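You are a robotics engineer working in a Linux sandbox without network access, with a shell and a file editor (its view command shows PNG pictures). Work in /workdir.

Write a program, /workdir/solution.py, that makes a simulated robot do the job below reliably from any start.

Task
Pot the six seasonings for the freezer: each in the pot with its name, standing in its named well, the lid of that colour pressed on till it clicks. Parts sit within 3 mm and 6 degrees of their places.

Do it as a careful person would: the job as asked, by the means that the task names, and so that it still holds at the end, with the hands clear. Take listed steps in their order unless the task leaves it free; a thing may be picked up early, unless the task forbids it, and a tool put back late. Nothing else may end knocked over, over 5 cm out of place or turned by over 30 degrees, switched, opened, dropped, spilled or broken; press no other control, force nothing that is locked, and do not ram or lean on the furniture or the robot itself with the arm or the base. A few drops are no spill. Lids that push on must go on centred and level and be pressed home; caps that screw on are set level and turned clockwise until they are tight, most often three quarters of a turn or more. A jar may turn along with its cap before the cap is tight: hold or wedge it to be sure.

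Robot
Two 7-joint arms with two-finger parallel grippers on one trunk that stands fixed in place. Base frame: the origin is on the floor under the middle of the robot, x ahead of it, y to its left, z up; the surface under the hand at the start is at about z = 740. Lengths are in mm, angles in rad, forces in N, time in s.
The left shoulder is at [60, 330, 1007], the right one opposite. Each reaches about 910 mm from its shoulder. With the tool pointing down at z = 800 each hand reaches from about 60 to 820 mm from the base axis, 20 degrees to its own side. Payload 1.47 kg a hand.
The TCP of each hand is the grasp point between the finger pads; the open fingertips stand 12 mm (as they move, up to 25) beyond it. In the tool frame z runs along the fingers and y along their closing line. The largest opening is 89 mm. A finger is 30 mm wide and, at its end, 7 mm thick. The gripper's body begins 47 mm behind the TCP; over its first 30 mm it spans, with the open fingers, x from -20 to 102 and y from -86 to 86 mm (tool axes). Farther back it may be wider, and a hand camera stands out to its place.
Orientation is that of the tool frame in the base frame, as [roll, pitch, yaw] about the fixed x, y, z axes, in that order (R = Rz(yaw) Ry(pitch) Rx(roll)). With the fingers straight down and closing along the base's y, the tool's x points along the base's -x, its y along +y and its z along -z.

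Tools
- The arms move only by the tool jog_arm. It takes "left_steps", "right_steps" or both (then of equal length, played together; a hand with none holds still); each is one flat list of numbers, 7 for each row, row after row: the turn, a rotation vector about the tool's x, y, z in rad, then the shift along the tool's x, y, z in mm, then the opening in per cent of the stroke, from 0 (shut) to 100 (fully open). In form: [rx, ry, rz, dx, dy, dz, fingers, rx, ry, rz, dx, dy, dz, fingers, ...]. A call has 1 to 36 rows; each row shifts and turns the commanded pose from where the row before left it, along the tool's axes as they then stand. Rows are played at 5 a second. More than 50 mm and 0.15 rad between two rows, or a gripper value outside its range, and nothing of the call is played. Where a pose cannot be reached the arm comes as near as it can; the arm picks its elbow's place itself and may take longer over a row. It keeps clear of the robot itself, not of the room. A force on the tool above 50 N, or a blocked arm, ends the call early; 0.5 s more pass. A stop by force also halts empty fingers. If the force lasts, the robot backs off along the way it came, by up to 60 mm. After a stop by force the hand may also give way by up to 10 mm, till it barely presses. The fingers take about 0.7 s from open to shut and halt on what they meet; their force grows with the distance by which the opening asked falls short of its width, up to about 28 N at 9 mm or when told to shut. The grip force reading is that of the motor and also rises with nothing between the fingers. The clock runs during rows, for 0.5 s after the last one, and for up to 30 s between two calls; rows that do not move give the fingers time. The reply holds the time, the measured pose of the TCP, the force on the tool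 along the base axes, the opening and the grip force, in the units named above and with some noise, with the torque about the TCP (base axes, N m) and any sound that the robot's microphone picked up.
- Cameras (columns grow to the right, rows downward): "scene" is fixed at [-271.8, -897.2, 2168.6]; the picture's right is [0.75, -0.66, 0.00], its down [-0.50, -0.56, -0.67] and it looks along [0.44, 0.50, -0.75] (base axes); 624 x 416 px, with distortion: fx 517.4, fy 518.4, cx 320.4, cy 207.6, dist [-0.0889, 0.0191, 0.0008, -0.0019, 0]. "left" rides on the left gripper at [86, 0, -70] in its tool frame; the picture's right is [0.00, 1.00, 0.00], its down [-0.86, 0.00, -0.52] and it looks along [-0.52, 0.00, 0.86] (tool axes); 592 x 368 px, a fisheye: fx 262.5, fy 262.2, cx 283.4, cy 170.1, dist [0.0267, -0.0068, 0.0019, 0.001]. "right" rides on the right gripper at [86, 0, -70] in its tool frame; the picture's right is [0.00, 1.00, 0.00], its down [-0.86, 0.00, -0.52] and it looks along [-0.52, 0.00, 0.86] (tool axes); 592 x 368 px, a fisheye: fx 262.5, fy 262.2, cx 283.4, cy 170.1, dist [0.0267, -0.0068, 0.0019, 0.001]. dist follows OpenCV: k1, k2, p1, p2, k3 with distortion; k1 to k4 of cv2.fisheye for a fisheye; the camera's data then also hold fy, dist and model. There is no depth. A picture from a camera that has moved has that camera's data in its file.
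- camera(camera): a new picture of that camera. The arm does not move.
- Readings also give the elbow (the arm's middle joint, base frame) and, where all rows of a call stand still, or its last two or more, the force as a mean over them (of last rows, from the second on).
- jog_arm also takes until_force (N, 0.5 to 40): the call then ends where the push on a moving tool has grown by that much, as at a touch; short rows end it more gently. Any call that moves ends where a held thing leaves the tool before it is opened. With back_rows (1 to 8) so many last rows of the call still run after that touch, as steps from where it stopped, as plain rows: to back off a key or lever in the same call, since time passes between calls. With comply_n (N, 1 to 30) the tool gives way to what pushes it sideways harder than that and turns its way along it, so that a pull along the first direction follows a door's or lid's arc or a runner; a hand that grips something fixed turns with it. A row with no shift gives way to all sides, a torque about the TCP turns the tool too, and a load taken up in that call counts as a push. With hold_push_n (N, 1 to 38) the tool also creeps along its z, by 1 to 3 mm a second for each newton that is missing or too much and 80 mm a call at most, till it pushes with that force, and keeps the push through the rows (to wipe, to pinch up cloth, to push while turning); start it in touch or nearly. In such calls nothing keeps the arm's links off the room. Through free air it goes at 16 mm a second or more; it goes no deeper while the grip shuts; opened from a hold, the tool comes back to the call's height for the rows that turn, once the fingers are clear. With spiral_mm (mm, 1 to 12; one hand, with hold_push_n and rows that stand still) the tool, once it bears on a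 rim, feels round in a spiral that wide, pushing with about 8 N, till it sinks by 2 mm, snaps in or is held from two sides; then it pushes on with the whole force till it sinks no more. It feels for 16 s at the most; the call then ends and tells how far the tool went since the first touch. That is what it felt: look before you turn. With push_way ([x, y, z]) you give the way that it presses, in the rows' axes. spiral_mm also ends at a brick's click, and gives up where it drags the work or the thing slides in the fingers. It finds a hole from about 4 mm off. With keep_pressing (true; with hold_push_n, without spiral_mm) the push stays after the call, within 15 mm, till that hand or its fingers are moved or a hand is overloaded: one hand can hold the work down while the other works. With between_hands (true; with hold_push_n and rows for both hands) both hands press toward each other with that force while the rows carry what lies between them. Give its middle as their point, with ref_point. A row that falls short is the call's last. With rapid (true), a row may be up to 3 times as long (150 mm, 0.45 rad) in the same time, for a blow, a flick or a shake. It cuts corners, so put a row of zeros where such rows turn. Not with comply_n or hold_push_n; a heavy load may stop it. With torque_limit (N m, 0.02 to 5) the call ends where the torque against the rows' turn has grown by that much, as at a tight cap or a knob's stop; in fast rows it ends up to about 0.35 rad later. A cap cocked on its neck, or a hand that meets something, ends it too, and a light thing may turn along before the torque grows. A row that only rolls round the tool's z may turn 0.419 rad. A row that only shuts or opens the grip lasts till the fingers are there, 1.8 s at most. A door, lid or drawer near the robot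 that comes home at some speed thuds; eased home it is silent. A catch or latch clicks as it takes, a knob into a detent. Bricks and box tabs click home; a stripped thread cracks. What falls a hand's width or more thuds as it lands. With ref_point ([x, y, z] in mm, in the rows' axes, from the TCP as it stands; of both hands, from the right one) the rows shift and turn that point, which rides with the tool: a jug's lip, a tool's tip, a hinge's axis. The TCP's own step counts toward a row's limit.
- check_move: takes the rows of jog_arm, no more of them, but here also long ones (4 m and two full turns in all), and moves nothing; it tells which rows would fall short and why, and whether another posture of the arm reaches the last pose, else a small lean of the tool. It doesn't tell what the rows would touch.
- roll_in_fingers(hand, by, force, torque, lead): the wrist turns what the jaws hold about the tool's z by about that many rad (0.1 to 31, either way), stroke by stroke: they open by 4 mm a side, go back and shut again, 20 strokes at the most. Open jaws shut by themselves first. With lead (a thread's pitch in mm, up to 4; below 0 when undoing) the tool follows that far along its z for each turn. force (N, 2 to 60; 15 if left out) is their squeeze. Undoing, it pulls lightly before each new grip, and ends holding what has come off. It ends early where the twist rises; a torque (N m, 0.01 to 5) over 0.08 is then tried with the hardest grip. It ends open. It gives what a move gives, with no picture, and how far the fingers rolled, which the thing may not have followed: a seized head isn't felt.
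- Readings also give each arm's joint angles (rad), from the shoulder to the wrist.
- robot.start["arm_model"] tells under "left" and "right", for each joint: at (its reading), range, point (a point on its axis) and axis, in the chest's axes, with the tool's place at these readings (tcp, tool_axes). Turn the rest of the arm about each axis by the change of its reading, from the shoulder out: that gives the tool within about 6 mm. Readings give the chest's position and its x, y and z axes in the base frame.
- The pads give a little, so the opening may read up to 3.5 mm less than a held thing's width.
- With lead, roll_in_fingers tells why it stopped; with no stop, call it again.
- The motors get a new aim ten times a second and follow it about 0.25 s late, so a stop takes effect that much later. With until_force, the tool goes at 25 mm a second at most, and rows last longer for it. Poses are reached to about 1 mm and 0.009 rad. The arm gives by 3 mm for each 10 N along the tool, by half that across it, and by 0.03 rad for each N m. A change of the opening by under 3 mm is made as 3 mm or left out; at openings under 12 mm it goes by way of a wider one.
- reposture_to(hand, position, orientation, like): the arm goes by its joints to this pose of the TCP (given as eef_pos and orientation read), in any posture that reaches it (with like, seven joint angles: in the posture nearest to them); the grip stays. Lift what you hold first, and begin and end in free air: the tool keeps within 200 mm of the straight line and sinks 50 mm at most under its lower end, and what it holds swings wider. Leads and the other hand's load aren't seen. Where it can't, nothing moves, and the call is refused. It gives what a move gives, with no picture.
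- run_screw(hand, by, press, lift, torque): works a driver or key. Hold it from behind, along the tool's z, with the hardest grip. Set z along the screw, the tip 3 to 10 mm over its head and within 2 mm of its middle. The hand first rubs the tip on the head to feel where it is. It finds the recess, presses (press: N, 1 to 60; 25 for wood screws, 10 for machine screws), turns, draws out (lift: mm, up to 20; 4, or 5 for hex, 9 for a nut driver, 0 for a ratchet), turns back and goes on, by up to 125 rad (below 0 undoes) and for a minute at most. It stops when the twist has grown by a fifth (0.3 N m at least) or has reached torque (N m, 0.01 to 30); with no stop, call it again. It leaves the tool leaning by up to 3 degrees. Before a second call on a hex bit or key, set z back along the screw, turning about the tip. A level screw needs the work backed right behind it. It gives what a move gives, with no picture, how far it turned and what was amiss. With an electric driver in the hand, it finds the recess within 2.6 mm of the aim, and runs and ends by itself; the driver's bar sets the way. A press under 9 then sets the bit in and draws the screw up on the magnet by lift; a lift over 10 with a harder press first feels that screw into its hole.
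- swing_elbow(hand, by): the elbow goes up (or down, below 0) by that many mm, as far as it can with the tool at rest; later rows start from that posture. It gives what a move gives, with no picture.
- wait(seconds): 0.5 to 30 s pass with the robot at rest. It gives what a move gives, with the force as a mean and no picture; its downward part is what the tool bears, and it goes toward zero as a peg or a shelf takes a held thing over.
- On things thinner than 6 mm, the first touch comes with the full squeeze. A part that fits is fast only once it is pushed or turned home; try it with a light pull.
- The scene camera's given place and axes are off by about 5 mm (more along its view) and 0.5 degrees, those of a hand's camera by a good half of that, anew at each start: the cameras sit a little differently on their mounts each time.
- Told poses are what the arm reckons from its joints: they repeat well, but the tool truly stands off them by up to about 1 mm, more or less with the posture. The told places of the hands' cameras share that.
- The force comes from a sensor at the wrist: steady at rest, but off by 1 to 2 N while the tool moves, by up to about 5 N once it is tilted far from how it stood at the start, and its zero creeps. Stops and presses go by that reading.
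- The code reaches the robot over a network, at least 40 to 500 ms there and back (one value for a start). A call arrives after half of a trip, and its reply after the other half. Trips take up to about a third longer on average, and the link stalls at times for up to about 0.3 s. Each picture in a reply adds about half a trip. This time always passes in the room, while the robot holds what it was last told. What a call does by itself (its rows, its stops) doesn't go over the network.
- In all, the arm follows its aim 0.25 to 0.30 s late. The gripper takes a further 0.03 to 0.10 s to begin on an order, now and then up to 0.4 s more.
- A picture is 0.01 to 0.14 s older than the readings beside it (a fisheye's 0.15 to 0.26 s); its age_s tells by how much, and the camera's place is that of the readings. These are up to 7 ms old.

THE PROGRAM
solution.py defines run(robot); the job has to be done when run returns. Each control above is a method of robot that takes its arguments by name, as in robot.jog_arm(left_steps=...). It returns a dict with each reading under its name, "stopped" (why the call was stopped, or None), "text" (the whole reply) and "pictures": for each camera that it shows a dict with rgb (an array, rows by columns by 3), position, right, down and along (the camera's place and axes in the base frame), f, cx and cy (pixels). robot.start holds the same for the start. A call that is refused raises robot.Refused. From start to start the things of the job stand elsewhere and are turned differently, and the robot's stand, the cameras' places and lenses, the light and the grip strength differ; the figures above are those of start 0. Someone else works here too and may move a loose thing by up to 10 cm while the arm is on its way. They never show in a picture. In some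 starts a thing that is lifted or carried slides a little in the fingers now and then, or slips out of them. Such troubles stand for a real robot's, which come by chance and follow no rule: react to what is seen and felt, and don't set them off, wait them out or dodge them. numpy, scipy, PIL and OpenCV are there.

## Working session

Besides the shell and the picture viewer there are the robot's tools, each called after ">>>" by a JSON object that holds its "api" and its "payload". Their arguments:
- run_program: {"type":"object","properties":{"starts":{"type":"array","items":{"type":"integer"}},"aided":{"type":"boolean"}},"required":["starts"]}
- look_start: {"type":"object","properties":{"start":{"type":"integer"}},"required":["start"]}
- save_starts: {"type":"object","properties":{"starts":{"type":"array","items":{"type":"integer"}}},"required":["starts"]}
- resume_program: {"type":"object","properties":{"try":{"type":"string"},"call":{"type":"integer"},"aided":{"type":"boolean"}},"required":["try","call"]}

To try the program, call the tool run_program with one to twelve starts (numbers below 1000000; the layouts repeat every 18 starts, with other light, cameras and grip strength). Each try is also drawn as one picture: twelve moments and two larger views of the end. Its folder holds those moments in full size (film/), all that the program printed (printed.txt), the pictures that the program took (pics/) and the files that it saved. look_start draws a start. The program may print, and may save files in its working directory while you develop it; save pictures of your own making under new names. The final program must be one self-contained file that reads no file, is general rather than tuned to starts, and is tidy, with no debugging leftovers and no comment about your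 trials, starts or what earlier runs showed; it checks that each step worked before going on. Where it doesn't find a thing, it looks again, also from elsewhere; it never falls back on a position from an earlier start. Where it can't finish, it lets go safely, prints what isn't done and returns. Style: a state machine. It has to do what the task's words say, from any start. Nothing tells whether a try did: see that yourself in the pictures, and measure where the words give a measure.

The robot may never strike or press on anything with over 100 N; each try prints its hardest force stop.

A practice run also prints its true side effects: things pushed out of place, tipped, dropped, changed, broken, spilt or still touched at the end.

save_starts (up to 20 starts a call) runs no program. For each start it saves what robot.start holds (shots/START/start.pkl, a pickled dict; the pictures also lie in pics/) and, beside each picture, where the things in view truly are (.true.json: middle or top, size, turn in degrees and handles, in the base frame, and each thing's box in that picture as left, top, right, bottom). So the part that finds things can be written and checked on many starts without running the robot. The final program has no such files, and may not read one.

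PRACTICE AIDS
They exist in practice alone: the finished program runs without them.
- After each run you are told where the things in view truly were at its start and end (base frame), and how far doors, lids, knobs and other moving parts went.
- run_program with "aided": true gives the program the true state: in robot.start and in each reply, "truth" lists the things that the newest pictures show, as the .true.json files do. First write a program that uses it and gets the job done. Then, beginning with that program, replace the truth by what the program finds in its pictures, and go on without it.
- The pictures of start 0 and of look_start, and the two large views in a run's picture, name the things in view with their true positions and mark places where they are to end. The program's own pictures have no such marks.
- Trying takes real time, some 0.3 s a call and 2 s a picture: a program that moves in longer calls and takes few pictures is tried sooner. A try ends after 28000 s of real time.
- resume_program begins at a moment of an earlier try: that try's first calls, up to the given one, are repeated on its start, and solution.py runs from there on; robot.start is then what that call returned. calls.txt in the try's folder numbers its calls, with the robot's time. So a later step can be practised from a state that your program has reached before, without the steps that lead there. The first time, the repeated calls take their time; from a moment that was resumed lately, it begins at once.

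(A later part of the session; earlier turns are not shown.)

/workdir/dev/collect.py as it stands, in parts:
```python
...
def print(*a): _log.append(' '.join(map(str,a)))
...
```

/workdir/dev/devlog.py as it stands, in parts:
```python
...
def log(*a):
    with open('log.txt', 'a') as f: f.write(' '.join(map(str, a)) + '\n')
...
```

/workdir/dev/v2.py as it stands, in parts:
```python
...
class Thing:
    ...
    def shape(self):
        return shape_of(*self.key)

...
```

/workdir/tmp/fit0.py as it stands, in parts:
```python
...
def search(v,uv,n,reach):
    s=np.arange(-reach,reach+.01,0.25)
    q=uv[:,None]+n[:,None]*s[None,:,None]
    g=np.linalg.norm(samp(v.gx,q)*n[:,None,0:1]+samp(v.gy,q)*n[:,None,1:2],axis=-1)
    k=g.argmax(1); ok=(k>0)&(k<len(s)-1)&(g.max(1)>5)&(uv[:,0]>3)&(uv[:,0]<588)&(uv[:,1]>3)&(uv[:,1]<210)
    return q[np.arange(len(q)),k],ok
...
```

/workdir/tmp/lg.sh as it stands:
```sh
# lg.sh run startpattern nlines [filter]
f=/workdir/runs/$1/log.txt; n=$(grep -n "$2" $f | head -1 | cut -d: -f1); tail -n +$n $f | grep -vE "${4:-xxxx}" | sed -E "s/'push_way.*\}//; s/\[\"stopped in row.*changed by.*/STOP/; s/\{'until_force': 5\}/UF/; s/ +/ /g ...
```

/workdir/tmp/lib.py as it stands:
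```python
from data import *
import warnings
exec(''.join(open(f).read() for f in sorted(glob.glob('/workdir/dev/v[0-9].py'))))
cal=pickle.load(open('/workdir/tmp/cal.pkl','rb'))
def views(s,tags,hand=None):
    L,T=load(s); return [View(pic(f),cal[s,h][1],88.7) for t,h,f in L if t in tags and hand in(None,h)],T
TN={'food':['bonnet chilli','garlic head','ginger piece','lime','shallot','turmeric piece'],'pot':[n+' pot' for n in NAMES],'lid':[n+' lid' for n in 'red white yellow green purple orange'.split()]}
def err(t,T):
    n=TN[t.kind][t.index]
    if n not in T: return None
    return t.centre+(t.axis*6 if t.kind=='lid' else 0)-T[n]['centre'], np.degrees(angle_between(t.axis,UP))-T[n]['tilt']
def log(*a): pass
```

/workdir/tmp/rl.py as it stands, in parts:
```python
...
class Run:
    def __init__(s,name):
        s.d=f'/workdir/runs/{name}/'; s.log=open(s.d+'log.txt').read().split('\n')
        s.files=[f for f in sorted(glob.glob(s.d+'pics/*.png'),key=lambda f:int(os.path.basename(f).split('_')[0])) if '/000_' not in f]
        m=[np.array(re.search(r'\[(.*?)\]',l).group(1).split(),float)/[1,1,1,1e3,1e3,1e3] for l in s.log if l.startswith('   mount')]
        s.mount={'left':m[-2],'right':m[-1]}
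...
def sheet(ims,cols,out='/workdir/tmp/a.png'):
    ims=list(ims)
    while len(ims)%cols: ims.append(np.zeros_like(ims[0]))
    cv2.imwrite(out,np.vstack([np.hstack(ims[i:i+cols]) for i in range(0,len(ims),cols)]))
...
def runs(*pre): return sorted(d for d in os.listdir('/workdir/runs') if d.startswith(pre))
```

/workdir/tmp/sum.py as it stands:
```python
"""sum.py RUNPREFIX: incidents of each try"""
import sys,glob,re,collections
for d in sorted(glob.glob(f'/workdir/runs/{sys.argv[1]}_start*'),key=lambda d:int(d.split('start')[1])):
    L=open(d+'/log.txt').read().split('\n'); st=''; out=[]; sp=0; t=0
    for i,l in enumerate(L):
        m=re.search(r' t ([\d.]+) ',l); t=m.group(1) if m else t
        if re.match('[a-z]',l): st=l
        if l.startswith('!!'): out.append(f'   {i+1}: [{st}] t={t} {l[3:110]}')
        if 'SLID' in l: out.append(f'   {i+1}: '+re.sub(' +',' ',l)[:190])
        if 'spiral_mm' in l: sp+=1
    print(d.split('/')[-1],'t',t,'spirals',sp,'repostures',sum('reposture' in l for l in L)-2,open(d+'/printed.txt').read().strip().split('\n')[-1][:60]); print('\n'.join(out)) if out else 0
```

>>> {"api": "run_program", "payload": {"starts": [33,34,35,36,37,38,39,40,41,42]}}

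```text
start 33: the program ran to its end; ended at 588 s after 400 calls; force stops 0; side effects: none; picture: runs/020_start33/film.png
truly, at the start (base frame, mm): cold rack middle [432.0, 80.0, 768.0], turned -90.0 degrees; chilli pot middle [523.0, 274.0, 777.0], turned 164.0 degrees; garlic head middle [487.0, -279.0, 769.0], turned 178.0 degrees; ginger pot middle [427.0, 500.0, 777.0], turned -51.0 degrees; garlic pot middle [628.0, 377.0, 777.0], turned 13.0 degrees; ginger piece middle [598.0, 152.0, 761.0], turned -38.0 degrees; lime pot middle [306.0, 283.0, 773.0], turned -110.0 degrees; shallot pot middle [305.0, 522.0, 772.0], turned 87.0 degrees; bonnet chilli middle [323.0, 391.0, 766.0], turned 167.0 degrees; shallot middle [601.0, 229.0, 768.0], turned 9.0 degrees; turmeric pot middle [432.0, 283.0, 777.0], turned 82.0 degrees; turmeric piece middle [599.0, 34.0, 760.0], turned 35.0 degrees; lime middle [599.0, -152.0, 769.0], turned -14.0 degrees; red lid middle [494.0, -382.0, 754.0], turned 88.0 degrees; yellow lid middle [392.0, -359.0, 763.0], turned 69.0 degrees; green lid middle [463.0, -218.0, 766.0], turned -90.0 degrees
truly, at the end (base frame, mm): cold rack middle [432.0, 80.0, 768.0], turned -90.0 degrees; chilli pot middle [484.0, 169.0, 793.0], turned 165.0 degrees; ginger pot middle [485.0, -8.0, 793.0], turned -94.0 degrees; garlic pot middle [485.0, 80.0, 793.0], turned -18.0 degrees; ginger piece middle [483.0, -2.0, 781.0], turned -65.0 degrees; lime pot middle [390.0, 168.0, 793.0], turned 174.0 degrees; shallot pot middle [390.0, 80.0, 793.0], turned 16.0 degrees; bonnet chilli middle [489.0, 170.0, 786.0], turned 135.0 degrees; shallot middle [385.0, 78.0, 788.0], turned -12.0 degrees; turmeric pot middle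 [391.0, -9.0, 793.0], turned 53.0 degrees; turmeric piece middle [387.0, -8.0, 780.0], turned 18.0 degrees; lime middle [391.0, 167.0, 789.0], turned 36.0 degrees; green lid middle [390.0, 168.0, 826.0], turned -60.0 degrees; white lid middle [485.0, 80.0, 826.0], turned 29.0 degrees; orange lid middle [391.0, -9.0, 826.0], turned -103.0 degrees; kitchen cloth middle [537.0, -661.0, 763.0], its own corners [[506.0, -757.0, 746.0], [579.0, -729.0, 741.0], [549.0, -581.0, 741.0], [430.0, -632.0, 741.0]], 24% lying open
All six seasonings are potted, in their wells, with their lids on.

start 34: the program ran to its end; ended at 646 s after 417 calls; force stops 0; side effects: none; picture: runs/020_start34/film.png
truly, at the start (base frame, mm): cold rack middle [431.0, -93.0, 768.0], turned -90.0 degrees; chilli pot middle [469.0, 333.0, 777.0], turned -117.0 degrees; garlic head middle [645.0, -176.0, 769.0], turned -147.0 degrees; ginger pot middle [481.0, 216.0, 777.0], turned -156.0 degrees; garlic pot middle [302.0, 312.0, 772.0], turned 11.0 degrees; ginger piece middle [596.0, -23.0, 761.0], turned -40.0 degrees; lime pot middle [364.0, 92.0, 777.0], turned 177.0 degrees; shallot pot middle [573.0, 310.0, 777.0], turned -163.0 degrees; bonnet chilli middle [580.0, 183.0, 766.0], turned -35.0 degrees; shallot middle [600.0, 57.0, 768.0], turned 9.0 degrees; turmeric pot middle [333.0, 204.0, 777.0], turned -3.0 degrees; turmeric piece middle [581.0, -118.0, 760.0], turned -132.0 degrees; lime middle [599.0, -325.0, 769.0], turned -14.0 degrees; red lid middle [330.0, -391.0, 766.0], turned 112.0 degrees; yellow lid middle [562.0, -419.0, 766.0], turned -21.0 degrees; green lid middle [470.0, -405.0, 766.0], turned 127.0 degrees
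truly, at the end (base frame, mm): cold rack middle [431.0, -93.0, 768.0], turned -90.0 degrees; chilli pot middle [483.0, -4.0, 793.0], turned -165.0 degrees; garlic head middle [483.0, -93.0, 789.0], turned -125.0 degrees; ginger pot middle [484.0, -180.0, 793.0], turned -171.0 degrees; garlic pot middle [484.0, -92.0, 793.0], turned -67.0 degrees; ginger piece middle [488.0, -184.0, 781.0], turned -27.0 degrees; lime pot middle [389.0, -5.0, 793.0], turned 177.0 degrees; shallot pot middle [390.0, -93.0, 793.0], turned 152.0 degrees; bonnet chilli middle [485.0, -7.0, 786.0], turned -49.0 degrees; shallot middle [385.0, -95.0, 788.0], turned -15.0 degrees; turmeric pot middle [390.0, -181.0, 793.0], turned -16.0 degrees; turmeric piece middle [400.0, -183.0, 783.0], turned -158.0 degrees; lime middle [387.0, -5.0, 789.0], turned 24.0 degrees; red lid middle [483.0, -4.0, 826.0], turned 155.0 degrees; yellow lid middle [484.0, -180.0, 826.0], turned 10.0 degrees; green lid middle [389.0, -5.0, 826.0], turned -173.0 degrees
turmeric pot: it is no longer where it was seen
All six seasonings are potted, in their wells, with their lids on.

start 35: the program ran to its end; ended at 738 s after 417 calls; force stops 0; side effects: none; picture: runs/020_start35/film.png
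truly, at the start (base frame, mm): cold rack middle [474.0, 87.0, 768.0], turned -91.0 degrees; chilli pot middle [506.0, 297.0, 777.0], turned -91.0 degrees; garlic head middle [635.0, 84.0, 769.0], turned -109.0 degrees; ginger pot middle [718.0, 282.0, 771.0], turned -97.0 degrees; garlic pot middle [353.0, 498.0, 772.0], turned 53.0 degrees; ginger piece middle [642.0, 156.0, 761.0], turned -39.0 degrees; lime pot middle [392.0, 374.0, 777.0], turned 91.0 degrees; shallot pot middle [665.0, 450.0, 777.0], turned -66.0 degrees; bonnet chilli middle [660.0, 375.0, 766.0], turned -155.0 degrees; shallot middle [646.0, 233.0, 768.0], turned 8.0 degrees; turmeric pot middle [518.0, 378.0, 777.0], turned 87.0 degrees; turmeric piece middle [571.0, 284.0, 760.0], turned -121.0 degrees; lime middle [638.0, -148.0, 769.0], turned -15.0 degrees; red lid middle [497.0, -223.0, 766.0], turned -80.0 degrees; yellow lid middle [371.0, -168.0, 766.0], turned -172.0 degrees; green lid middle [664.0, -240.0, 766.0], turned -82.0 degrees
truly, at the end (base frame, mm): cold rack middle [470.0, 89.0, 768.0], turned -92.0 degrees; chilli pot middle [526.0, 175.0, 793.0], turned -112.0 degrees; garlic head middle [522.0, 87.0, 789.0], turned -114.0 degrees; ginger pot middle [519.0, -2.0, 793.0], turned -125.0 degrees; garlic pot middle [523.0, 87.0, 793.0], turned -10.0 degrees; lime pot middle [433.0, 178.0, 793.0], turned 58.0 degrees; shallot pot middle [429.0, 90.0, 793.0], turned -112.0 degrees; bonnet chilli middle [527.0, 176.0, 786.0], turned 177.0 degrees; turmeric pot middle [426.0, 3.0, 793.0], turned 60.0 degrees; turmeric piece middle [432.0, 7.0, 780.0], turned -150.0 degrees; lime middle [430.0, 174.0, 788.0], turned 20.0 degrees; red lid middle [526.0, 175.0, 826.0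], turned -139.0 degrees; yellow lid middle [519.0, -2.0, 826.0], turned -156.0 degrees; green lid middle [433.0, 178.0, 826.0], turned -38.0 degrees; white lid middle [523.0, 87.0, 826.0], turned 170.0 degrees; purple lid middle [429.0, 90.0, 826.0], turned 40.0 degrees
All six seasonings are potted, in their wells, with their lids on.

start 36: the program ran to its end; ended at 591 s after 399 calls; force stops 0; side effects: none; picture: runs/020_start36/film.png
truly, at the start (base frame, mm): cold rack middle [486.0, 43.0, 768.0], turned -88.0 degrees; chilli pot middle [651.0, 393.0, 777.0], turned 115.0 degrees; garlic head middle [693.0, -41.0, 769.0], turned -105.0 degrees; ginger pot middle [434.0, 461.0, 777.0], turned 81.0 degrees; garlic pot middle [527.0, 488.0, 773.0], turned 81.0 degrees; ginger piece middle [650.0, 120.0, 761.0], turned -37.0 degrees; lime pot middle [382.0, 273.0, 777.0], turned -155.0 degrees; shallot pot middle [529.0, 242.0, 777.0], turned 22.0 degrees; bonnet chilli middle [693.0, 255.0, 766.0], turned 27.0 degrees; shallot middle [651.0, 197.0, 768.0], turned 11.0 degrees; turmeric pot middle [466.0, 335.0, 777.0], turned 173.0 degrees; turmeric piece middle [528.0, -232.0, 760.0], turned 125.0 degrees; lime middle [660.0, -184.0, 769.0], turned -12.0 degrees; red lid middle [528.0, -335.0, 766.0], turned -146.0 degrees; yellow lid middle [379.0, -285.0, 764.0], turned 170.0 degrees; green lid middle [637.0, -373.0, 766.0], turned 158.0 degrees
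truly, at the end (base frame, mm): cold rack middle [486.0, 44.0, 768.0], turned -88.0 degrees; chilli pot middle [536.0, 133.0, 793.0], turned 83.0 degrees; ginger pot middle [542.0, -43.0, 793.0], turned 20.0 degrees; garlic pot middle [539.0, 45.0, 793.0], turned 125.0 degrees; ginger piece middle [539.0, -40.0, 781.0], turned -50.0 degrees; lime pot middle [442.0, 130.0, 793.0], turned -171.0 degrees; shallot pot middle [445.0, 43.0, 793.0], turned 20.0 degrees; turmeric pot middle [448.0, -45.0, 793.0], turned 142.0 degrees; turmeric piece middle [440.0, -44.0, 780.0], turned 149.0 degrees; lime middle [446.0, 134.0, 789.0], turned 43.0 degrees; red lid middle [536.0, 133.0, 826.0], turned -103.0 degrees; yellow lid middle [542.0, -43.0, 826.0], turned -159.0 degrees; green lid middle [442.0, 130.0, 826.0], turned -143.0 degrees; white lid middle [539.0, 45.0, 826.0], turned -123.0 degrees; purple lid middle [445.0, 43.0, 826.0], turned 48.0 degrees; orange lid middle [448.0, -45.0, 826.0], turned -36.0 degrees
All six seasonings are potted, in their wells, with their lids on.

start 37: the program ran to its end; ended at 645 s after 381 calls; force stops 0; side effects: none; picture: runs/020_start37/film.png
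truly, at the start (base frame, mm): cold rack middle [492.0, -78.0, 768.0], turned -88.0 degrees; chilli pot middle [570.0, 140.0, 777.0], turned 153.0 degrees; garlic head middle [755.0, -22.0, 752.0], turned 34.0 degrees; ginger pot middle [511.0, 221.0, 777.0], turned -88.0 degrees; garlic pot middle [369.0, 331.0, 777.0], turned -30.0 degrees; ginger piece middle [655.0, -3.0, 761.0], turned -39.0 degrees; lime pot middle [440.0, 149.0, 777.0], turned -178.0 degrees; shallot pot middle [586.0, 306.0, 777.0], turned -165.0 degrees; bonnet chilli middle [372.0, 232.0, 766.0], turned -64.0 degrees; shallot middle [657.0, 76.0, 768.0], turned 11.0 degrees; turmeric pot middle [505.0, 346.0, 777.0], turned -104.0 degrees; turmeric piece middle [707.0, -74.0, 760.0], turned -5.0 degrees; lime middle [667.0, -305.0, 769.0], turned -12.0 degrees; red lid middle [490.0, -534.0, 757.0], turned 87.0 degrees; yellow lid middle [572.0, -306.0, 766.0], turned 62.0 degrees; green lid middle [379.0, -388.0, 761.0], turned 123.0 degrees
truly, at the end (base frame, mm): cold rack middle [492.0, -78.0, 768.0], turned -88.0 degrees; chilli pot middle [542.0, 12.0, 793.0], turned 136.0 degrees; garlic head middle [545.0, -72.0, 790.0], turned -1.0 degrees; ginger pot middle [548.0, -164.0, 793.0], turned -45.0 degrees; garlic pot middle [545.0, -76.0, 793.0], turned -78.0 degrees; ginger piece middle [553.0, -168.0, 781.0], turned -48.0 degrees; lime pot middle [448.0, 8.0, 793.0], turned 164.0 degrees; shallot pot middle [451.0, -80.0, 793.0], turned 148.0 degrees; bonnet chilli middle [544.0, 7.0, 786.0], turned -81.0 degrees; shallot middle [446.0, -81.0, 788.0], turned 1.0 degrees; turmeric pot middle [454.0, -168.0, 793.0], turned -151.0 degrees; turmeric piece middle [449.0, -173.0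, 780.0], turned -26.0 degrees; lime middle [445.0, 11.0, 788.0], turned 21.0 degrees; red lid middle [542.0, 12.0, 826.0], turned 145.0 degrees; yellow lid middle [548.0, -164.0, 826.0], turned 73.0 degrees; white lid middle [545.0, -76.0, 826.0], turned -90.0 degrees
All six seasonings are potted, in their wells, with their lids on.

start 38: the program ran to its end; ended at 759 s after 405 calls; force stops 0; side effects: none; picture: runs/020_start38/film.png
truly, at the start (base frame, mm): cold rack middle [468.0, -47.0, 768.0], turned 97.0 degrees; chilli pot middle [491.0, 410.0, 773.0], turned -77.0 degrees; garlic head middle [585.0, -371.0, 769.0], turned -31.0 degrees; ginger pot middle [650.0, 342.0, 777.0], turned -147.0 degrees; garlic pot middle [376.0, 270.0, 773.0], turned -12.0 degrees; ginger piece middle [660.0, 32.0, 761.0], turned -42.0 degrees; lime pot middle [401.0, 155.0, 777.0], turned 162.0 degrees; shallot pot middle [490.0, 289.0, 777.0], turned -129.0 degrees; bonnet chilli middle [591.0, 147.0, 766.0], turned -27.0 degrees; shallot middle [666.0, 111.0, 768.0], turned 8.0 degrees; turmeric pot middle [572.0, 259.0, 777.0], turned -93.0 degrees; turmeric piece middle [720.0, -284.0, 751.0], turned -57.0 degrees; lime middle [655.0, -270.0, 769.0], turned -15.0 degrees; red lid middle [556.0, -455.0, 766.0], turned 7.0 degrees; yellow lid middle [372.0, -247.0, 764.0], turned -95.0 degrees; green lid middle [467.0, -416.0, 766.0], turned 121.0 degrees
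truly, at the end (base frame, mm): cold rack middle [468.0, -47.0, 768.0], turned 97.0 degrees; chilli pot middle [428.0, -141.0, 793.0], turned -136.0 degrees; ginger pot middle [405.0, 34.0, 793.0], turned 174.0 degrees; garlic pot middle [417.0, -53.0, 793.0], turned -42.0 degrees; lime pot middle [522.0, -129.0, 793.0], turned 134.0 degrees; shallot pot middle [511.0, -42.0, 793.0], turned -158.0 degrees; bonnet chilli middle [432.0, -144.0, 786.0], turned -56.0 degrees; shallot middle [508.0, -39.0, 788.0], turned -5.0 degrees; turmeric pot middle [499.0, 46.0, 793.0], turned -123.0 degrees; lime middle [521.0, -130.0, 789.0], turned -2.0 degrees; red lid middle [428.0, -141.0, 826.0], turned 58.0 degrees; yellow lid middle [405.0, 34.0, 826.0], turned -78.0 degrees; green lid middle [522.0, -129.0, 826.0], turned 152.0 degrees; white lid middle [417.0, -53.0, 826.0], turned -115.0 degrees; purple lid middle [511.0, -42.0, 826.0], turned 147.0 degrees; orange lid middle [499.0, 46.0, 826.0], turned -74.0 degrees
All six seasonings are potted, in their wells, with their lids on.

start 39: the program ran to its end; ended at 636 s after 397 calls; force stops 0; side effects: none; picture: runs/020_start39/film.png
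truly, at the start (base frame, mm): cold rack middle [403.0, 29.0, 768.0], turned -86.0 degrees; chilli pot middle [396.0, 325.0, 777.0], turned 4.0 degrees; garlic head middle [363.0, -241.0, 769.0], turned 97.0 degrees; ginger pot middle [489.0, 330.0, 777.0], turned -16.0 degrees; garlic pot middle [456.0, 450.0, 777.0], turned -99.0 degrees; ginger piece middle [565.0, 110.0, 761.0], turned -35.0 degrees; lime pot middle [316.0, 404.0, 777.0], turned -176.0 degrees; shallot pot middle [618.0, 349.0, 773.0], turned 169.0 degrees; bonnet chilli middle [580.0, 28.0, 766.0], turned -147.0 degrees; shallot middle [563.0, 188.0, 768.0], turned 13.0 degrees; turmeric pot middle [261.0, 215.0, 772.0], turned 95.0 degrees; turmeric piece middle [514.0, -254.0, 760.0], turned 127.0 degrees; lime middle [583.0, -193.0, 769.0], turned -10.0 degrees; red lid middle [526.0, -349.0, 766.0], turned 25.0 degrees; yellow lid middle [322.0, -160.0, 766.0], turned 6.0 degrees; green lid middle [397.0, -427.0, 757.0], turned -114.0 degrees
truly, at the end (base frame, mm): cold rack middle [403.0, 29.0, 768.0], turned -87.0 degrees; chilli pot middle [450.0, 121.0, 793.0], turned -46.0 degrees; ginger pot middle [460.0, -55.0, 793.0], turned -65.0 degrees; garlic pot middle [455.0, 32.0, 793.0], turned -147.0 degrees; ginger piece middle [453.0, -56.0, 781.0], turned -15.0 degrees; lime pot middle [355.0, 114.0, 793.0], turned 136.0 degrees; shallot pot middle [361.0, 27.0, 793.0], turned 127.0 degrees; turmeric pot middle [366.0, -61.0, 793.0], turned 75.0 degrees; turmeric piece middle [358.0, -60.0, 780.0], turned 142.0 degrees; lime middle [353.0, 113.0, 788.0], turned 37.0 degrees; red lid middle [450.0, 121.0, 826.0], turned 80.0 degrees; yellow lid middle [460.0, -55.0, 826.0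], turned 17.0 degrees; green lid middle [355.0, 114.0, 826.0], turned -40.0 degrees; white lid middle [455.0, 32.0, 826.0], turned -85.0 degrees; purple lid middle [361.0, 27.0, 826.0], turned -55.0 degrees; orange lid middle [366.0, -61.0, 826.0], turned -180.0 degrees
chilli pot: it is no longer where it was seen
All six seasonings are potted, in their wells, with their lids on.

start 40: the program ran to its end; ended at 805 s after 443 calls; force stops 0; side effects: none; picture: runs/020_start40/film.png
truly, at the start (base frame, mm): cold rack middle [438.0, -72.0, 768.0], turned -89.0 degrees; chilli pot middle [495.0, 251.0, 777.0], turned -46.0 degrees; garlic head middle [581.0, -129.0, 769.0], turned -100.0 degrees; ginger pot middle [669.0, 170.0, 773.0], turned 89.0 degrees; garlic pot middle [335.0, 379.0, 771.0], turned -115.0 degrees; ginger piece middle [602.0, -1.0, 761.0], turned -40.0 degrees; lime pot middle [375.0, 137.0, 777.0], turned -89.0 degrees; shallot pot middle [507.0, 379.0, 771.0], turned 103.0 degrees; bonnet chilli middle [590.0, 292.0, 766.0], turned -28.0 degrees; shallot middle [606.0, 78.0, 768.0], turned 10.0 degrees; turmeric pot middle [383.0, 235.0, 777.0], turned -98.0 degrees; turmeric piece middle [573.0, 189.0, 760.0], turned 152.0 degrees; lime middle [608.0, -303.0, 769.0], turned -13.0 degrees; red lid middle [382.0, -371.0, 766.0], turned -89.0 degrees; yellow lid middle [368.0, -257.0, 766.0], turned -99.0 degrees; green lid middle [578.0, -457.0, 766.0], turned -163.0 degrees
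truly, at the end (base frame, mm): cold rack middle [438.0, -74.0, 768.0], turned -90.0 degrees; chilli pot middle [490.0, 15.0, 793.0], turned -77.0 degrees; garlic head middle [487.0, -72.0, 789.0], turned -93.0 degrees; ginger pot middle [491.0, -162.0, 793.0], turned 46.0 degrees; garlic pot middle [490.0, -73.0, 793.0], turned -175.0 degrees; ginger piece middle [495.0, -167.0, 781.0], turned -48.0 degrees; lime pot middle [396.0, 15.0, 793.0], turned -104.0 degrees; shallot pot middle [396.0, -73.0, 793.0], turned 11.0 degrees; bonnet chilli middle [490.0, 14.0, 786.0], turned -59.0 degrees; shallot middle [393.0, -75.0, 788.0], turned -15.0 degrees; turmeric pot middle [397.0, -163.0, 793.0], turned -146.0 degrees; turmeric piece middle [401.0, -164.0, 780.0], turned 114.0 degrees; lime middle [390.0, 15.0, 789.0], turned 44.0 degrees; red lid middle [490.0, 15.0, 826.0], turned -44.0 degrees; yellow lid middle [491.0, -162.0, 826.0], turned -86.0 degrees; green lid middle [396.0, 15.0, 826.0], turned -105.0 degrees
turmeric pot: it is no longer where it was seen
All six seasonings are potted, in their wells, with their lids on.

start 41: the program ran to its end; ended at 620 s after 424 calls; force stops 0; side effects: none; picture: runs/020_start41/film.png
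truly, at the start (base frame, mm): cold rack middle [494.0, 128.0, 768.0], turned -89.0 degrees; chilli pot middle [562.0, 344.0, 777.0], turned -175.0 degrees; garlic head middle [406.0, -141.0, 769.0], turned -133.0 degrees; ginger pot middle [540.0, 460.0, 777.0], turned 109.0 degrees; garlic pot middle [641.0, 489.0, 777.0], turned 57.0 degrees; ginger piece middle [659.0, 202.0, 761.0], turned -38.0 degrees; lime pot middle [469.0, 310.0, 777.0], turned -96.0 degrees; shallot pot middle [509.0, 553.0, 777.0], turned 85.0 degrees; bonnet chilli middle [767.0, 277.0, 753.0], turned -101.0 degrees; shallot middle [661.0, 280.0, 768.0], turned 10.0 degrees; turmeric pot middle [363.0, 399.0, 772.0], turned 67.0 degrees; turmeric piece middle [724.0, 202.0, 751.0], turned -55.0 degrees; lime middle [665.0, -102.0, 769.0], turned -13.0 degrees; red lid middle [477.0, -194.0, 766.0], turned 175.0 degrees; yellow lid middle [410.0, -55.0, 766.0], turned 1.0 degrees; green lid middle [582.0, -175.0, 766.0], turned 121.0 degrees
truly, at the end (base frame, mm): cold rack middle [494.0, 128.0, 768.0], turned -89.0 degrees; chilli pot middle [545.0, 217.0, 793.0], turned 167.0 degrees; garlic head middle [547.0, 135.0, 789.0], turned -105.0 degrees; ginger pot middle [548.0, 41.0, 793.0], turned 68.0 degrees; garlic pot middle [547.0, 129.0, 793.0], turned 25.0 degrees; ginger piece middle [544.0, 41.0, 781.0], turned -40.0 degrees; lime pot middle [451.0, 215.0, 793.0], turned -112.0 degrees; shallot pot middle [453.0, 127.0, 793.0], turned 40.0 degrees; bonnet chilli middle [540.0, 221.0, 785.0], turned -114.0 degrees; shallot middle [455.0, 127.0, 788.0], turned 0.0 degrees; turmeric pot middle [454.0, 39.0, 793.0], turned -57.0 degrees; turmeric piece middle [454.0, 46.0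, 780.0], turned -102.0 degrees; lime middle [446.0, 218.0, 788.0], turned 30.0 degrees; red lid middle [545.0, 217.0, 826.0], turned -139.0 degrees; yellow lid middle [548.0, 41.0, 826.0], turned 15.0 degrees; green lid middle [451.0, 215.0, 826.0], turned 151.0 degrees
All six seasonings are potted, in their wells, with their lids on.

start 42: the program ran to its end; ended at 664 s after 387 calls; force stops 0; side effects: none; picture: runs/020_start42/film.png
truly, at the start (base frame, mm): cold rack middle [473.0, 50.0, 768.0], turned -90.0 degrees; chilli pot middle [688.0, 355.0, 777.0], turned -71.0 degrees; garlic head middle [524.0, 223.0, 769.0], turned 7.0 degrees; ginger pot middle [549.0, 303.0, 777.0], turned 64.0 degrees; garlic pot middle [594.0, 495.0, 773.0], turned 126.0 degrees; ginger piece middle [639.0, 121.0, 761.0], turned -39.0 degrees; lime pot middle [349.0, 268.0, 773.0], turned 97.0 degrees; shallot pot middle [467.0, 421.0, 777.0], turned -173.0 degrees; bonnet chilli middle [718.0, 206.0, 754.0], turned 112.0 degrees; shallot middle [643.0, 199.0, 768.0], turned 9.0 degrees; turmeric pot middle [349.0, 366.0, 773.0], turned -37.0 degrees; turmeric piece middle [703.0, -13.0, 752.0], turned -107.0 degrees; lime middle [639.0, -183.0, 769.0], turned -14.0 degrees; red lid middle [354.0, -263.0, 763.0], turned 126.0 degrees; yellow lid middle [675.0, -96.0, 766.0], turned -116.0 degrees; green lid middle [641.0, -317.0, 766.0], turned 20.0 degrees
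truly, at the end (base frame, mm): cold rack middle [473.0, 50.0, 768.0], turned -90.0 degrees; chilli pot middle [524.0, 138.0, 793.0], turned -99.0 degrees; ginger pot middle [525.0, -37.0, 793.0], turned 35.0 degrees; garlic pot middle [525.0, 51.0, 793.0], turned 94.0 degrees; ginger piece middle [517.0, -34.0, 785.0], turned -76.0 degrees; lime pot middle [431.0, 138.0, 793.0], turned 82.0 degrees; shallot pot middle [431.0, 50.0, 793.0], turned 142.0 degrees; shallot middle [426.0, 49.0, 788.0], turned -15.0 degrees; turmeric pot middle [431.0, -37.0, 793.0], turned -137.0 degrees; turmeric piece middle [424.0, -45.0, 785.0], turned -109.0 degrees; lime middle [436.0, 134.0, 789.0], turned 25.0 degrees; red lid middle [524.0, 138.0, 826.0], turned 176.0 degrees; yellow lid middle [525.0, -37.0, 826.0], turned -102.0 degrees; green lid middle [431.0, 138.0, 826.0], turned 62.0 degrees; white lid middle [525.0, 51.0, 826.0], turned -160.0 degrees; purple lid middle [431.0, 50.0, 826.0], turned -78.0 degrees
All six seasonings are potted, in their wells, with their lids on.
```

```bash
cd /workdir && python tmp/sum.py 020 | cut -c1-170; for d in runs/020_*; do echo -n "$d snaps $(grep -c 'snap' $d/log.txt) thuds $(grep -c thud $d/log.txt); "; done; ls runs/020_start33 runs/020_start33/film | head -30
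cd tmp && cat > endsheet.py <<'E'
from rl import *
ims=[]
for name in runs(*sys.argv[1:]):
    d=f'/workdir/runs/{name}/'
    f=[f for f in sorted(glob.glob(d+'pics/*.png'),key=lambda f:int(os.path.basename(f).split('_')[0]))][-2]
    im=cv2.imread(f)[0:260,120:470].copy(); cv2.putText(im,name[4:],(4,16),0,0.55,(255,0,0),2); ims.append(im)
sheet(ims,4)
E
python endsheet.py 020
```

```text
020_start33 t 587.5 spirals 2 repostures 2 All six seasonings are potted, in their wells, with their li
   619:  held [ 1.13 -0. 27.41] [-0. -0. -1.] -> [ 0.99 -0.06 24.06] [ 0.07 -0. -1. ] ginger lid [484.6 -5.9 865.6] tilt 5 q 0.69 SLID
020_start34 t 645.8 spirals 0 repostures 1 All six seasonings are potted, in their wells, with their li
   135: [approach turmeric pot] t=160.5 it is no longer where it was seen
020_start35 t 737.9 spirals 2 repostures 2 All six seasonings are potted, in their wells, with their li
   81:  held [ 0.3 0. 20.76] [-0. -0. -1.] -> [-2.29 0.95 23.19] [ 0.01 0. -1. ] shallot pot [432.8 89.4 867.4] tilt 0 q 0.54 SLID
020_start36 t 591.5 spirals 0 repostures 0 All six seasonings are potted, in their wells, with their li
   231:  held [ 5.04 -0. 20.14] [-0.21 0. -0.98] -> [ 2.64 -0.04 23.43] [-0.21 0. -0.98] garlic pot [542.1 46.3 866.5] tilt 0 q 0.48 SLID
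020_start37 t 645.2 spirals 1 repostures 2 All six seasonings are potted, in their wells, with their li
020_start38 t 758.9 spirals 0 repostures 0 All six seasonings are potted, in their wells, with their li
   630:  held [-0.43 0. 27.5 ] [ 0. 0. -1.] -> [ 0.15 -0.01 26.6 ] [ 0.08 -0. -1. ] shallot lid [510.5 -41.3 862.7] tilt 4 q 0.70 SLID
020_start39 t 636.1 spirals 1 repostures 0 All six seasonings are potted, in their wells, with their li
   104: [approach chilli pot] t=124.1 it is no longer where it was seen
020_start40 t 804.3 spirals 2 repostures 3 All six seasonings are potted, in their wells, with their li
   74: [approach turmeric pot] t=120.0 it is no longer where it was seen
   253:  held [-11.65 0. 18.98] [ 0.43 0. -0.9 ] -> [-11.93 0.86 20.71] [ 0.5 0. -0.87] ginger pot [ 489.7 -161.1 867. ] tilt 4 q 0.42 SLID
   595:  held [ 0.07 0. 27.56] [-0.01 -0. -1. ] -> [-4.62 0.46 31.26] [ 0.04 -0. -1. ] garlic lid [495.1 -70.3 857.2] tilt 3 q 0.65 SLID
020_start41 t 619.7 spirals 0 repostures 2 All six seasonings are potted, in their wells, with their li
   171:  held [ 0.08 0. 20.18] [-0. -0. -1.] -> [-1.31 0.03 23.61] [ 0. 0. -1.] chilli pot [545.3 218.6 867.7] tilt 0 q 0.60 SLID
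   254:  held [10.58 0. 18.24] [-0.42 0. -0.91] -> [ 8.24 -0.24 21.85] [-0.42 -0. -0.91] turmeric pot [456.1 41.7 867.2] tilt 0 q 0.48 SLID
020_start42 t 663.9 spirals 0 repostures 0 All six seasonings are potted, in their wells, with their li
runs/020_start33 snaps 6 thuds 0; runs/020_start34 snaps 6 thuds 0; runs/020_start35 snaps 6 thuds 0; runs/020_start36 snaps 6 thuds 0; runs/020_start37 snaps 6 thuds 0; runs/020_start38 snaps 6 thuds 0; runs/020_start39 snaps 6 thuds 0; runs/020_start40 snaps 6 thuds 0; runs/020_start41 snaps 6 thuds 0; runs/020_start42 snaps 6 thuds 0; runs/020_start33:
calls.txt
film
film.png
log.txt
pics
printed.txt
solution.py

runs/020_start33/film:
00_0s.png
01_27s.png
02_54s.png
03_101s.png
04_126s.png
05_162s.png
06_195s.png
07_249s.png
08_309s.png
09_386s.png
10_480s.png
11_588s.png
```

View /workdir/tmp/a.png

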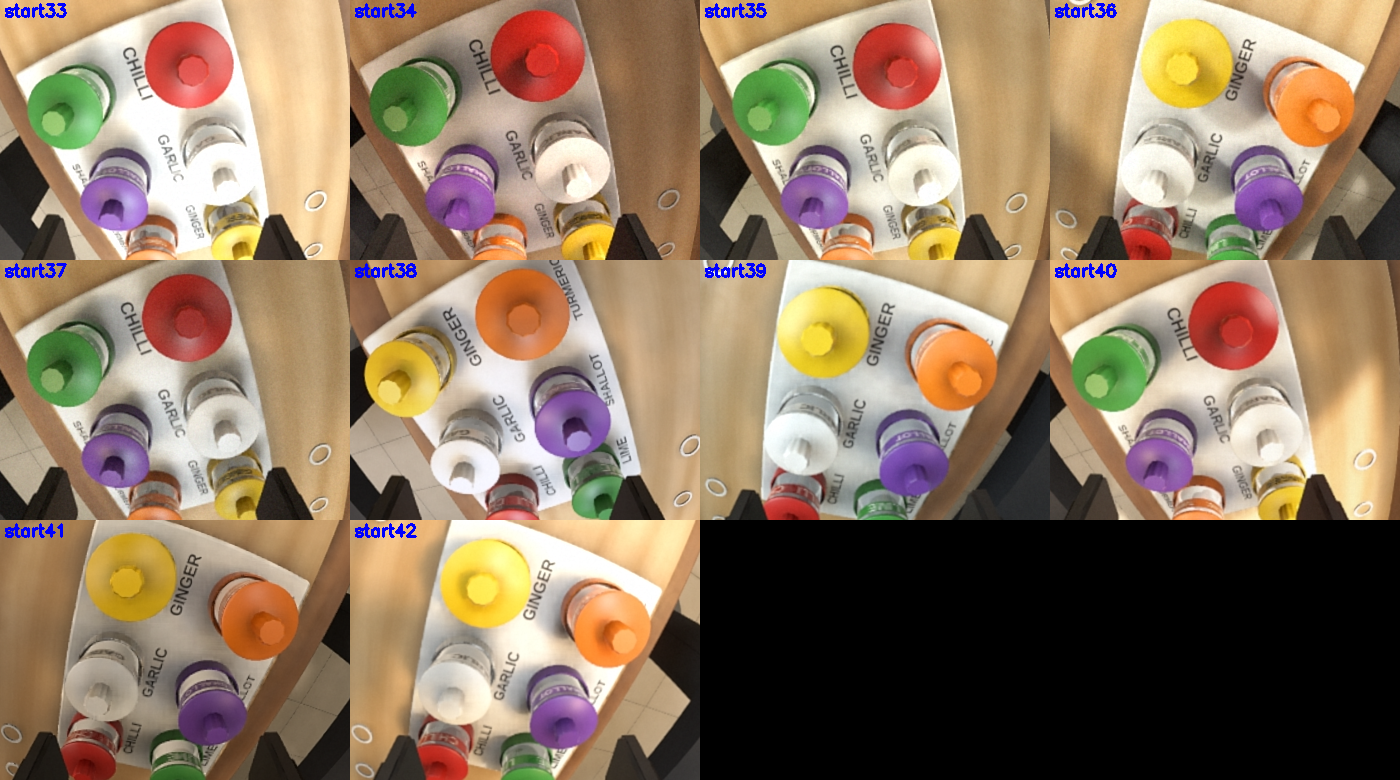

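```bash
cd /workdir && grep -nE "^   rack|^(lower|seat|press) " runs/020_start35/log.txt | awk '{printf "%s | ", $0} END {print ""}' | sed -E 's/ +/ /g' | cut -c1-1800; python -c "
import cv2; im=cv2.imread('runs/020_start35/film.png'); print(im.shape); h=im.shape[0]; cv2.imwrite('tmp/a.png', im[int(h*0.55):])"
```

```text
84:lower shallot pot | 105: rack [478.4 87.09 -0.58] 0.81 | 107:lower shallot pot | 109:seat shallot pot | 135: rack [479.96 87.39 -0.38] 0.73 | 137:lower chilli pot | 140:seat chilli pot | 166: rack [478.85 87.28 -0.29] 0.73 | 168:lower lime pot | 170:seat lime pot | 196: rack [479.55 86. -0.66] 0.69 | 198:lower turmeric pot | 200:seat turmeric pot | 238: rack [476.48 88.47 -1.51] 0.65 | 240:lower garlic pot | 242:seat garlic pot | 270: rack [476.86 87.76 -1.32] 0.47 | 272:lower ginger pot | 274:seat ginger pot | 302: rack [475.08 88.27 -2.22] 0.58 | 304:lower garlic | 331: rack [475.38 88.05 -2.2 ] 0.62 | 333:lower chilli | 360: rack [475.49 88.53 -2.27] 0.53 | 362:lower shallot | 390: rack [475.82 87.36 -2.07] 0.61 | 392:lower lime | 420: rack [475.24 88.47 -2.35] 0.59 | 422:lower ginger | 449: rack [474.61 88.54 -2.45] 0.51 | 451:lower turmeric | 478: rack [474.94 88.49 -2.04] 0.57 | 481:lower ginger lid | 483:press ginger lid | 512: rack [475.96 87.91 -1.82] 0.59 | 515:lower lime lid | 517:press lime lid | 544: rack [475.38 88.97 -2.44] 0.61 | 547:lower turmeric lid | 549:press turmeric lid | 578: rack [475.24 88.68 -2.19] 0.59 | 581:lower garlic lid | 583:press garlic lid | 612: rack [475.58 89.12 -2.24] 0.6 | 615:lower shallot lid | 617:press shallot lid | 646: rack [475.25 88.95 -2.09] 0.56 | 649:lower chilli lid | 651:press chilli lid | 670: rack [475.63 89.31 -2.05] 0.68 | 
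(1000, 1280, 3)
```

View /workdir/tmp/a.png

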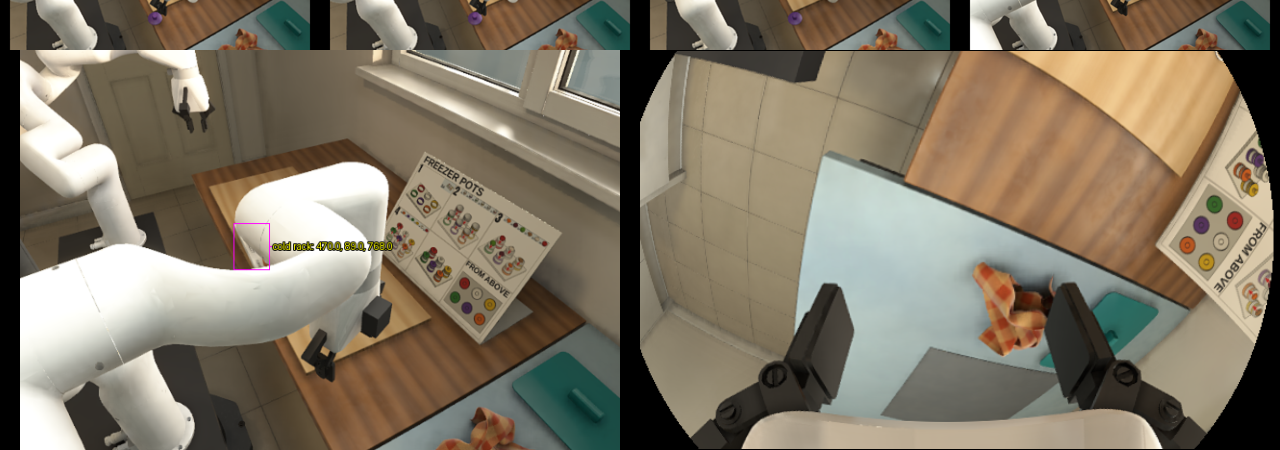

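```bash
cd /workdir && sed -n '192,208p;266,282p' runs/020_start35/log.txt | sed -E "s/'push_way.*\}//; s/\[\"stopped in row.*changed by.*/STOP/; s/\{'until_force': 5\}/UF/; s/ +/ /g" | grep -v PIC | cut -c1-250; grep -m2 mount runs/020_start35/log.txt | cut -c1-200
cat > tmp/seatstat.py <<'E'
import re,sys,glob,numpy as np
for d in sorted(glob.glob('/workdir/runs/'+sys.argv[1]+'*')):
    L=open(d+'/log.txt').read().split('\n'); out=[]
    for i,l in enumerate(L):
        if re.match(r'(seat|press) ',l):
            j=[x for x in L[max(i-3,0):i] if 'jog' in x][-1]; F=re.search(r'F \[(.*?)\]',j).group(1).split(',')
            hs=[x for x in L[i:i+3] if 'high' in x]
            out.append(f"{l[0]}{j.split()[1][0]}:{float(hs[0].split()[-1]):.0f}/{np.hypot(float(F[0]),float(F[1])):.0f}")
    print(d[-7:],' '.join(out))
E
python tmp/seatstat.py 020
```

```text
 jog left 14 {} [431.49 -0.43 890. ] err [-0.79 0.13 -1.2 ] F [-0.3, 0.1, -0.3] w 53.6 t 229.0 []
align turmeric pot
 held [ 0.13 -0. 20.74] [-0. 0. -1.] -> [-1.65 0.68 22.41] [ 0. 0. -1.] turmeric pot [432.6 -0.5 867. ] tilt 0 q 0.61 
 rack [479.55 86. -0.66] 0.69
 jog left 2 {} [431.97 -1.99 885. ] err [ 0.93 -0.21 -0.1 ] F [-0.3, 0.2, -0.6] w 53.6 t 231.2 []
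lower turmeric pot
 jog left 13 UF [431.97 -1.99 806.74] err [ 0.53 0.09 17.16] F [-1.5, 0.2, -0.3] w 53.6 t 234.8 STOP
seat turmeric pot
 high 10.2
 jog left 4 {'hold_push_n': 10, [432.5 -1.9 823.9] err [-7.8 5.4 -9.5] F [5.5, -7.2, 6.9] w 53.6 t 252.9 ['the left tool went since the first touch: [-7.2, 5.7, -0.9]']
 high 0.7
release turmeric pot
 jog left 2 {} [424.7 3.5 814.4] err [ 0.4 -0.1 0.1] F [-0.3, -0.2, 0.0] w 68.3 t 254.7 []
 jog left 3 {} [424.7 3.5 890. ] err [-5.8 5.3 -8.2] F [-0.3, 0.3, -0.2] w 68.3 t 256.2 []
 jog left 2 {} [424.7 3.5 890. ] err [ 0.4 -1. 0.1] F [-0.3, 0.2, 0.0] w 68.3 t 257.4 []
verify turmeric pot
 jog left 13 {} [522.67 -1.63 890. ] err [ 0.53 0.23 -0.6 ] F [-0.1, 0.6, -0.1] w 53.6 t 322.6 []
align ginger pot
 held [-10.77 -0. 18.79] [ 0.43 -0. -0.91] -> [-9.61 -0.06 19.78] [ 0.45 0. -0.89] ginger pot [522.7 -2.3 868.3] tilt 2 q 0.45 
 rack [476.86 87.76 -1.32] 0.47
 jog left 2 {} [523.33 -2.23 885. ] err [ 0.57 -0.27 -0.7 ] F [-0.2, 0.2, -0.2] w 53.6 t 324.6 []
lower ginger pot
 jog left 13 UF [523.33 -2.23 807.59] err [ 0.07 0.13 19.91] F [-0.6, 0.5, 0.0] w 53.6 t 328.1 STOP
seat ginger pot
 high 12.9
 jog left 4 {'hold_push_n': 10, [523.4 -2.1 827.5] err [ -9.6 3.4 -11. ] F [3.4, -4.6, 10.2] w 53.1 t 345.7 ['the left tool went since the first touch: [-8.4, 3.6, 0.1]']
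 high 1.9
release ginger pot
 jog left 2 {} [513.8 1.3 816.5] err [0. 0. 0.1] F [-0.4, -0.1, 0.0] w 68.1 t 347.6 []
 jog left 3 {} [513.8 1.3 890. ] err [-3.2 5. -9.4] F [-0.1, 0.0, -0.1] w 68.1 t 349.0 []
 jog left 2 {} [513.8 1.3 890. ] err [ 0.4 -0.4 -0.3] F [-0.4, 0.0, 0.0] w 68.1 t 350.3 []
verify ginger pot
   mount [ 1.56 -2.5  -4.53 -0.25  1.45 -3.55] 0.8363469574005027 Flat(x=np.float64(479.00941765579756), y=np.float64(87.34569934724625), yaw=np.float64(-0.006672309422250237))
   mount [-1.16 -1.14 -2.95 -4.39 -0.94 -1.67] 0.8368627934277126 Flat(x=np.float64(478.8645863466283), y=np.float64(87.61628835144104), yaw=np.float64(-0.009015174632809122))
start33 sl:3/1 sl:4/2 sl:2/0 sl:2/0 sl:2/0 sr:2/1 pl:6/0 pl:2/0 pr:3/0 pr:2/1 pr:2/0 pr:6/1
start34 sl:3/0 sl:2/0 sl:2/0 sl:2/0 sl:2/0 sr:1/0 pr:3/0 pr:2/0 pr:3/0 pr:2/0 pr:2/0 pr:1/0
start35 sl:-0/0 sl:-8/1 sl:1/0 sl:10/2 sl:2/0 sl:13/1 pl:2/0 pr:3/1 pr:2/0 pr:2/1 pr:3/1 pr:2/1
start36 sl:2/0 sl:2/0 sl:2/0 sl:2/0 sl:2/0 sl:-0/1 pr:3/0 pr:2/0 pr:4/0 pr:2/1 pr:3/0 pl:0/1
start37 sl:2/0 sl:2/0 sl:3/1 sl:3/0 sl:2/0 sl:2/1 pr:1/0 pr:3/2 pr:2/0 pr:2/0 pr:2/0 pr:5/0
start38 sl:1/2 sr:2/0 sl:2/0 sl:2/0 sl:2/1 sr:1/0 pr:-0/0 pr:1/0 pr:2/1 pr:2/0 pl:1/1 pr:3/0
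start39 sl:2/1 sl:2/0 sl:1/0 sl:10/0 sl:1/0 sr:1/0 pr:3/0 pr:2/0 pr:3/0 pr:2/0 pl:3/0 pl:2/1
start40 sl:-0/1 sl:1/1 sl:2/1 sl:2/0 sl:1/1 sr:10/1 pr:1/0 pr:2/0 pr:3/1 pr:4/1 pr:3/1 pr:2/1
start41 sl:2/0 sl:4/0 sl:3/3 sl:0/0 sl:3/0 sl:0/0 pl:1/0 pr:1/1 pl:2/0 pl:1/1 pr:1/1 pr:1/1
start42 sl:2/0 sl:3/0 sl:3/0 sl:3/2 sr:2/0 sl:1/1 pr:1/0 pr:3/0 pr:1/0 pr:2/0 pr:3/0 pl:2/0
```

```bash
cd /workdir && for d in runs/01[0-8]_* runs/020_*; do n=$(grep -nE "^!!.*(slipped|left the|held)" $d/log.txt 2>/dev/null| head -1 | cut -d: -f1); [ -n "$n" ] && { echo $d; sed -n "$((n-5)),$((n))p" $d/log.txt | grep -vE "PIC|plan" | sed -E "s/'push_way.*\}//; s/\{'until_force': 5\}/UF/; s/ +/ /g" | cut -c1-260 | tail -4; }; done
```

```text
runs/016_start12
 jog left 2 {} [691.3 38.8 782.1] err [-0.1 0. 0. ] F [0.3, -0.1, 0.3] w 27.6 t 413.4 []
carry turmeric
 jog left 10 {} [481.44 -40.75 890. ] err [ 1.06 -0.25 -1.2 ] F [-0.4, 0.0, 0.1] w 0.0 t 416.5 ['heard: thud', 'stopped in row 10 (left hand): the held thing left the tool; the commanded pose is now the measured one']
!! stopped in row 10 (left hand): the held thing left the tool
runs/018_start25
 jog right 2 {} [ 455.1 -333.2 789.5] err [0.1 0. 0.3] F [0.2, 0.2, 0.5] w 19.0 t 726.8 []
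carry chilli lid
 jog right 15 {} [560.44 88.61 890. ] err [ -37.04 -145.41 0.3 ] F [0.3, 0.3, -0.4] w 0.0 t 730.4 ['stopped in row 11 (right hand): the held thing left the tool; the commanded pose is now the measured one']
!! stopped in row 11 (right hand): the held thing left the tool
```

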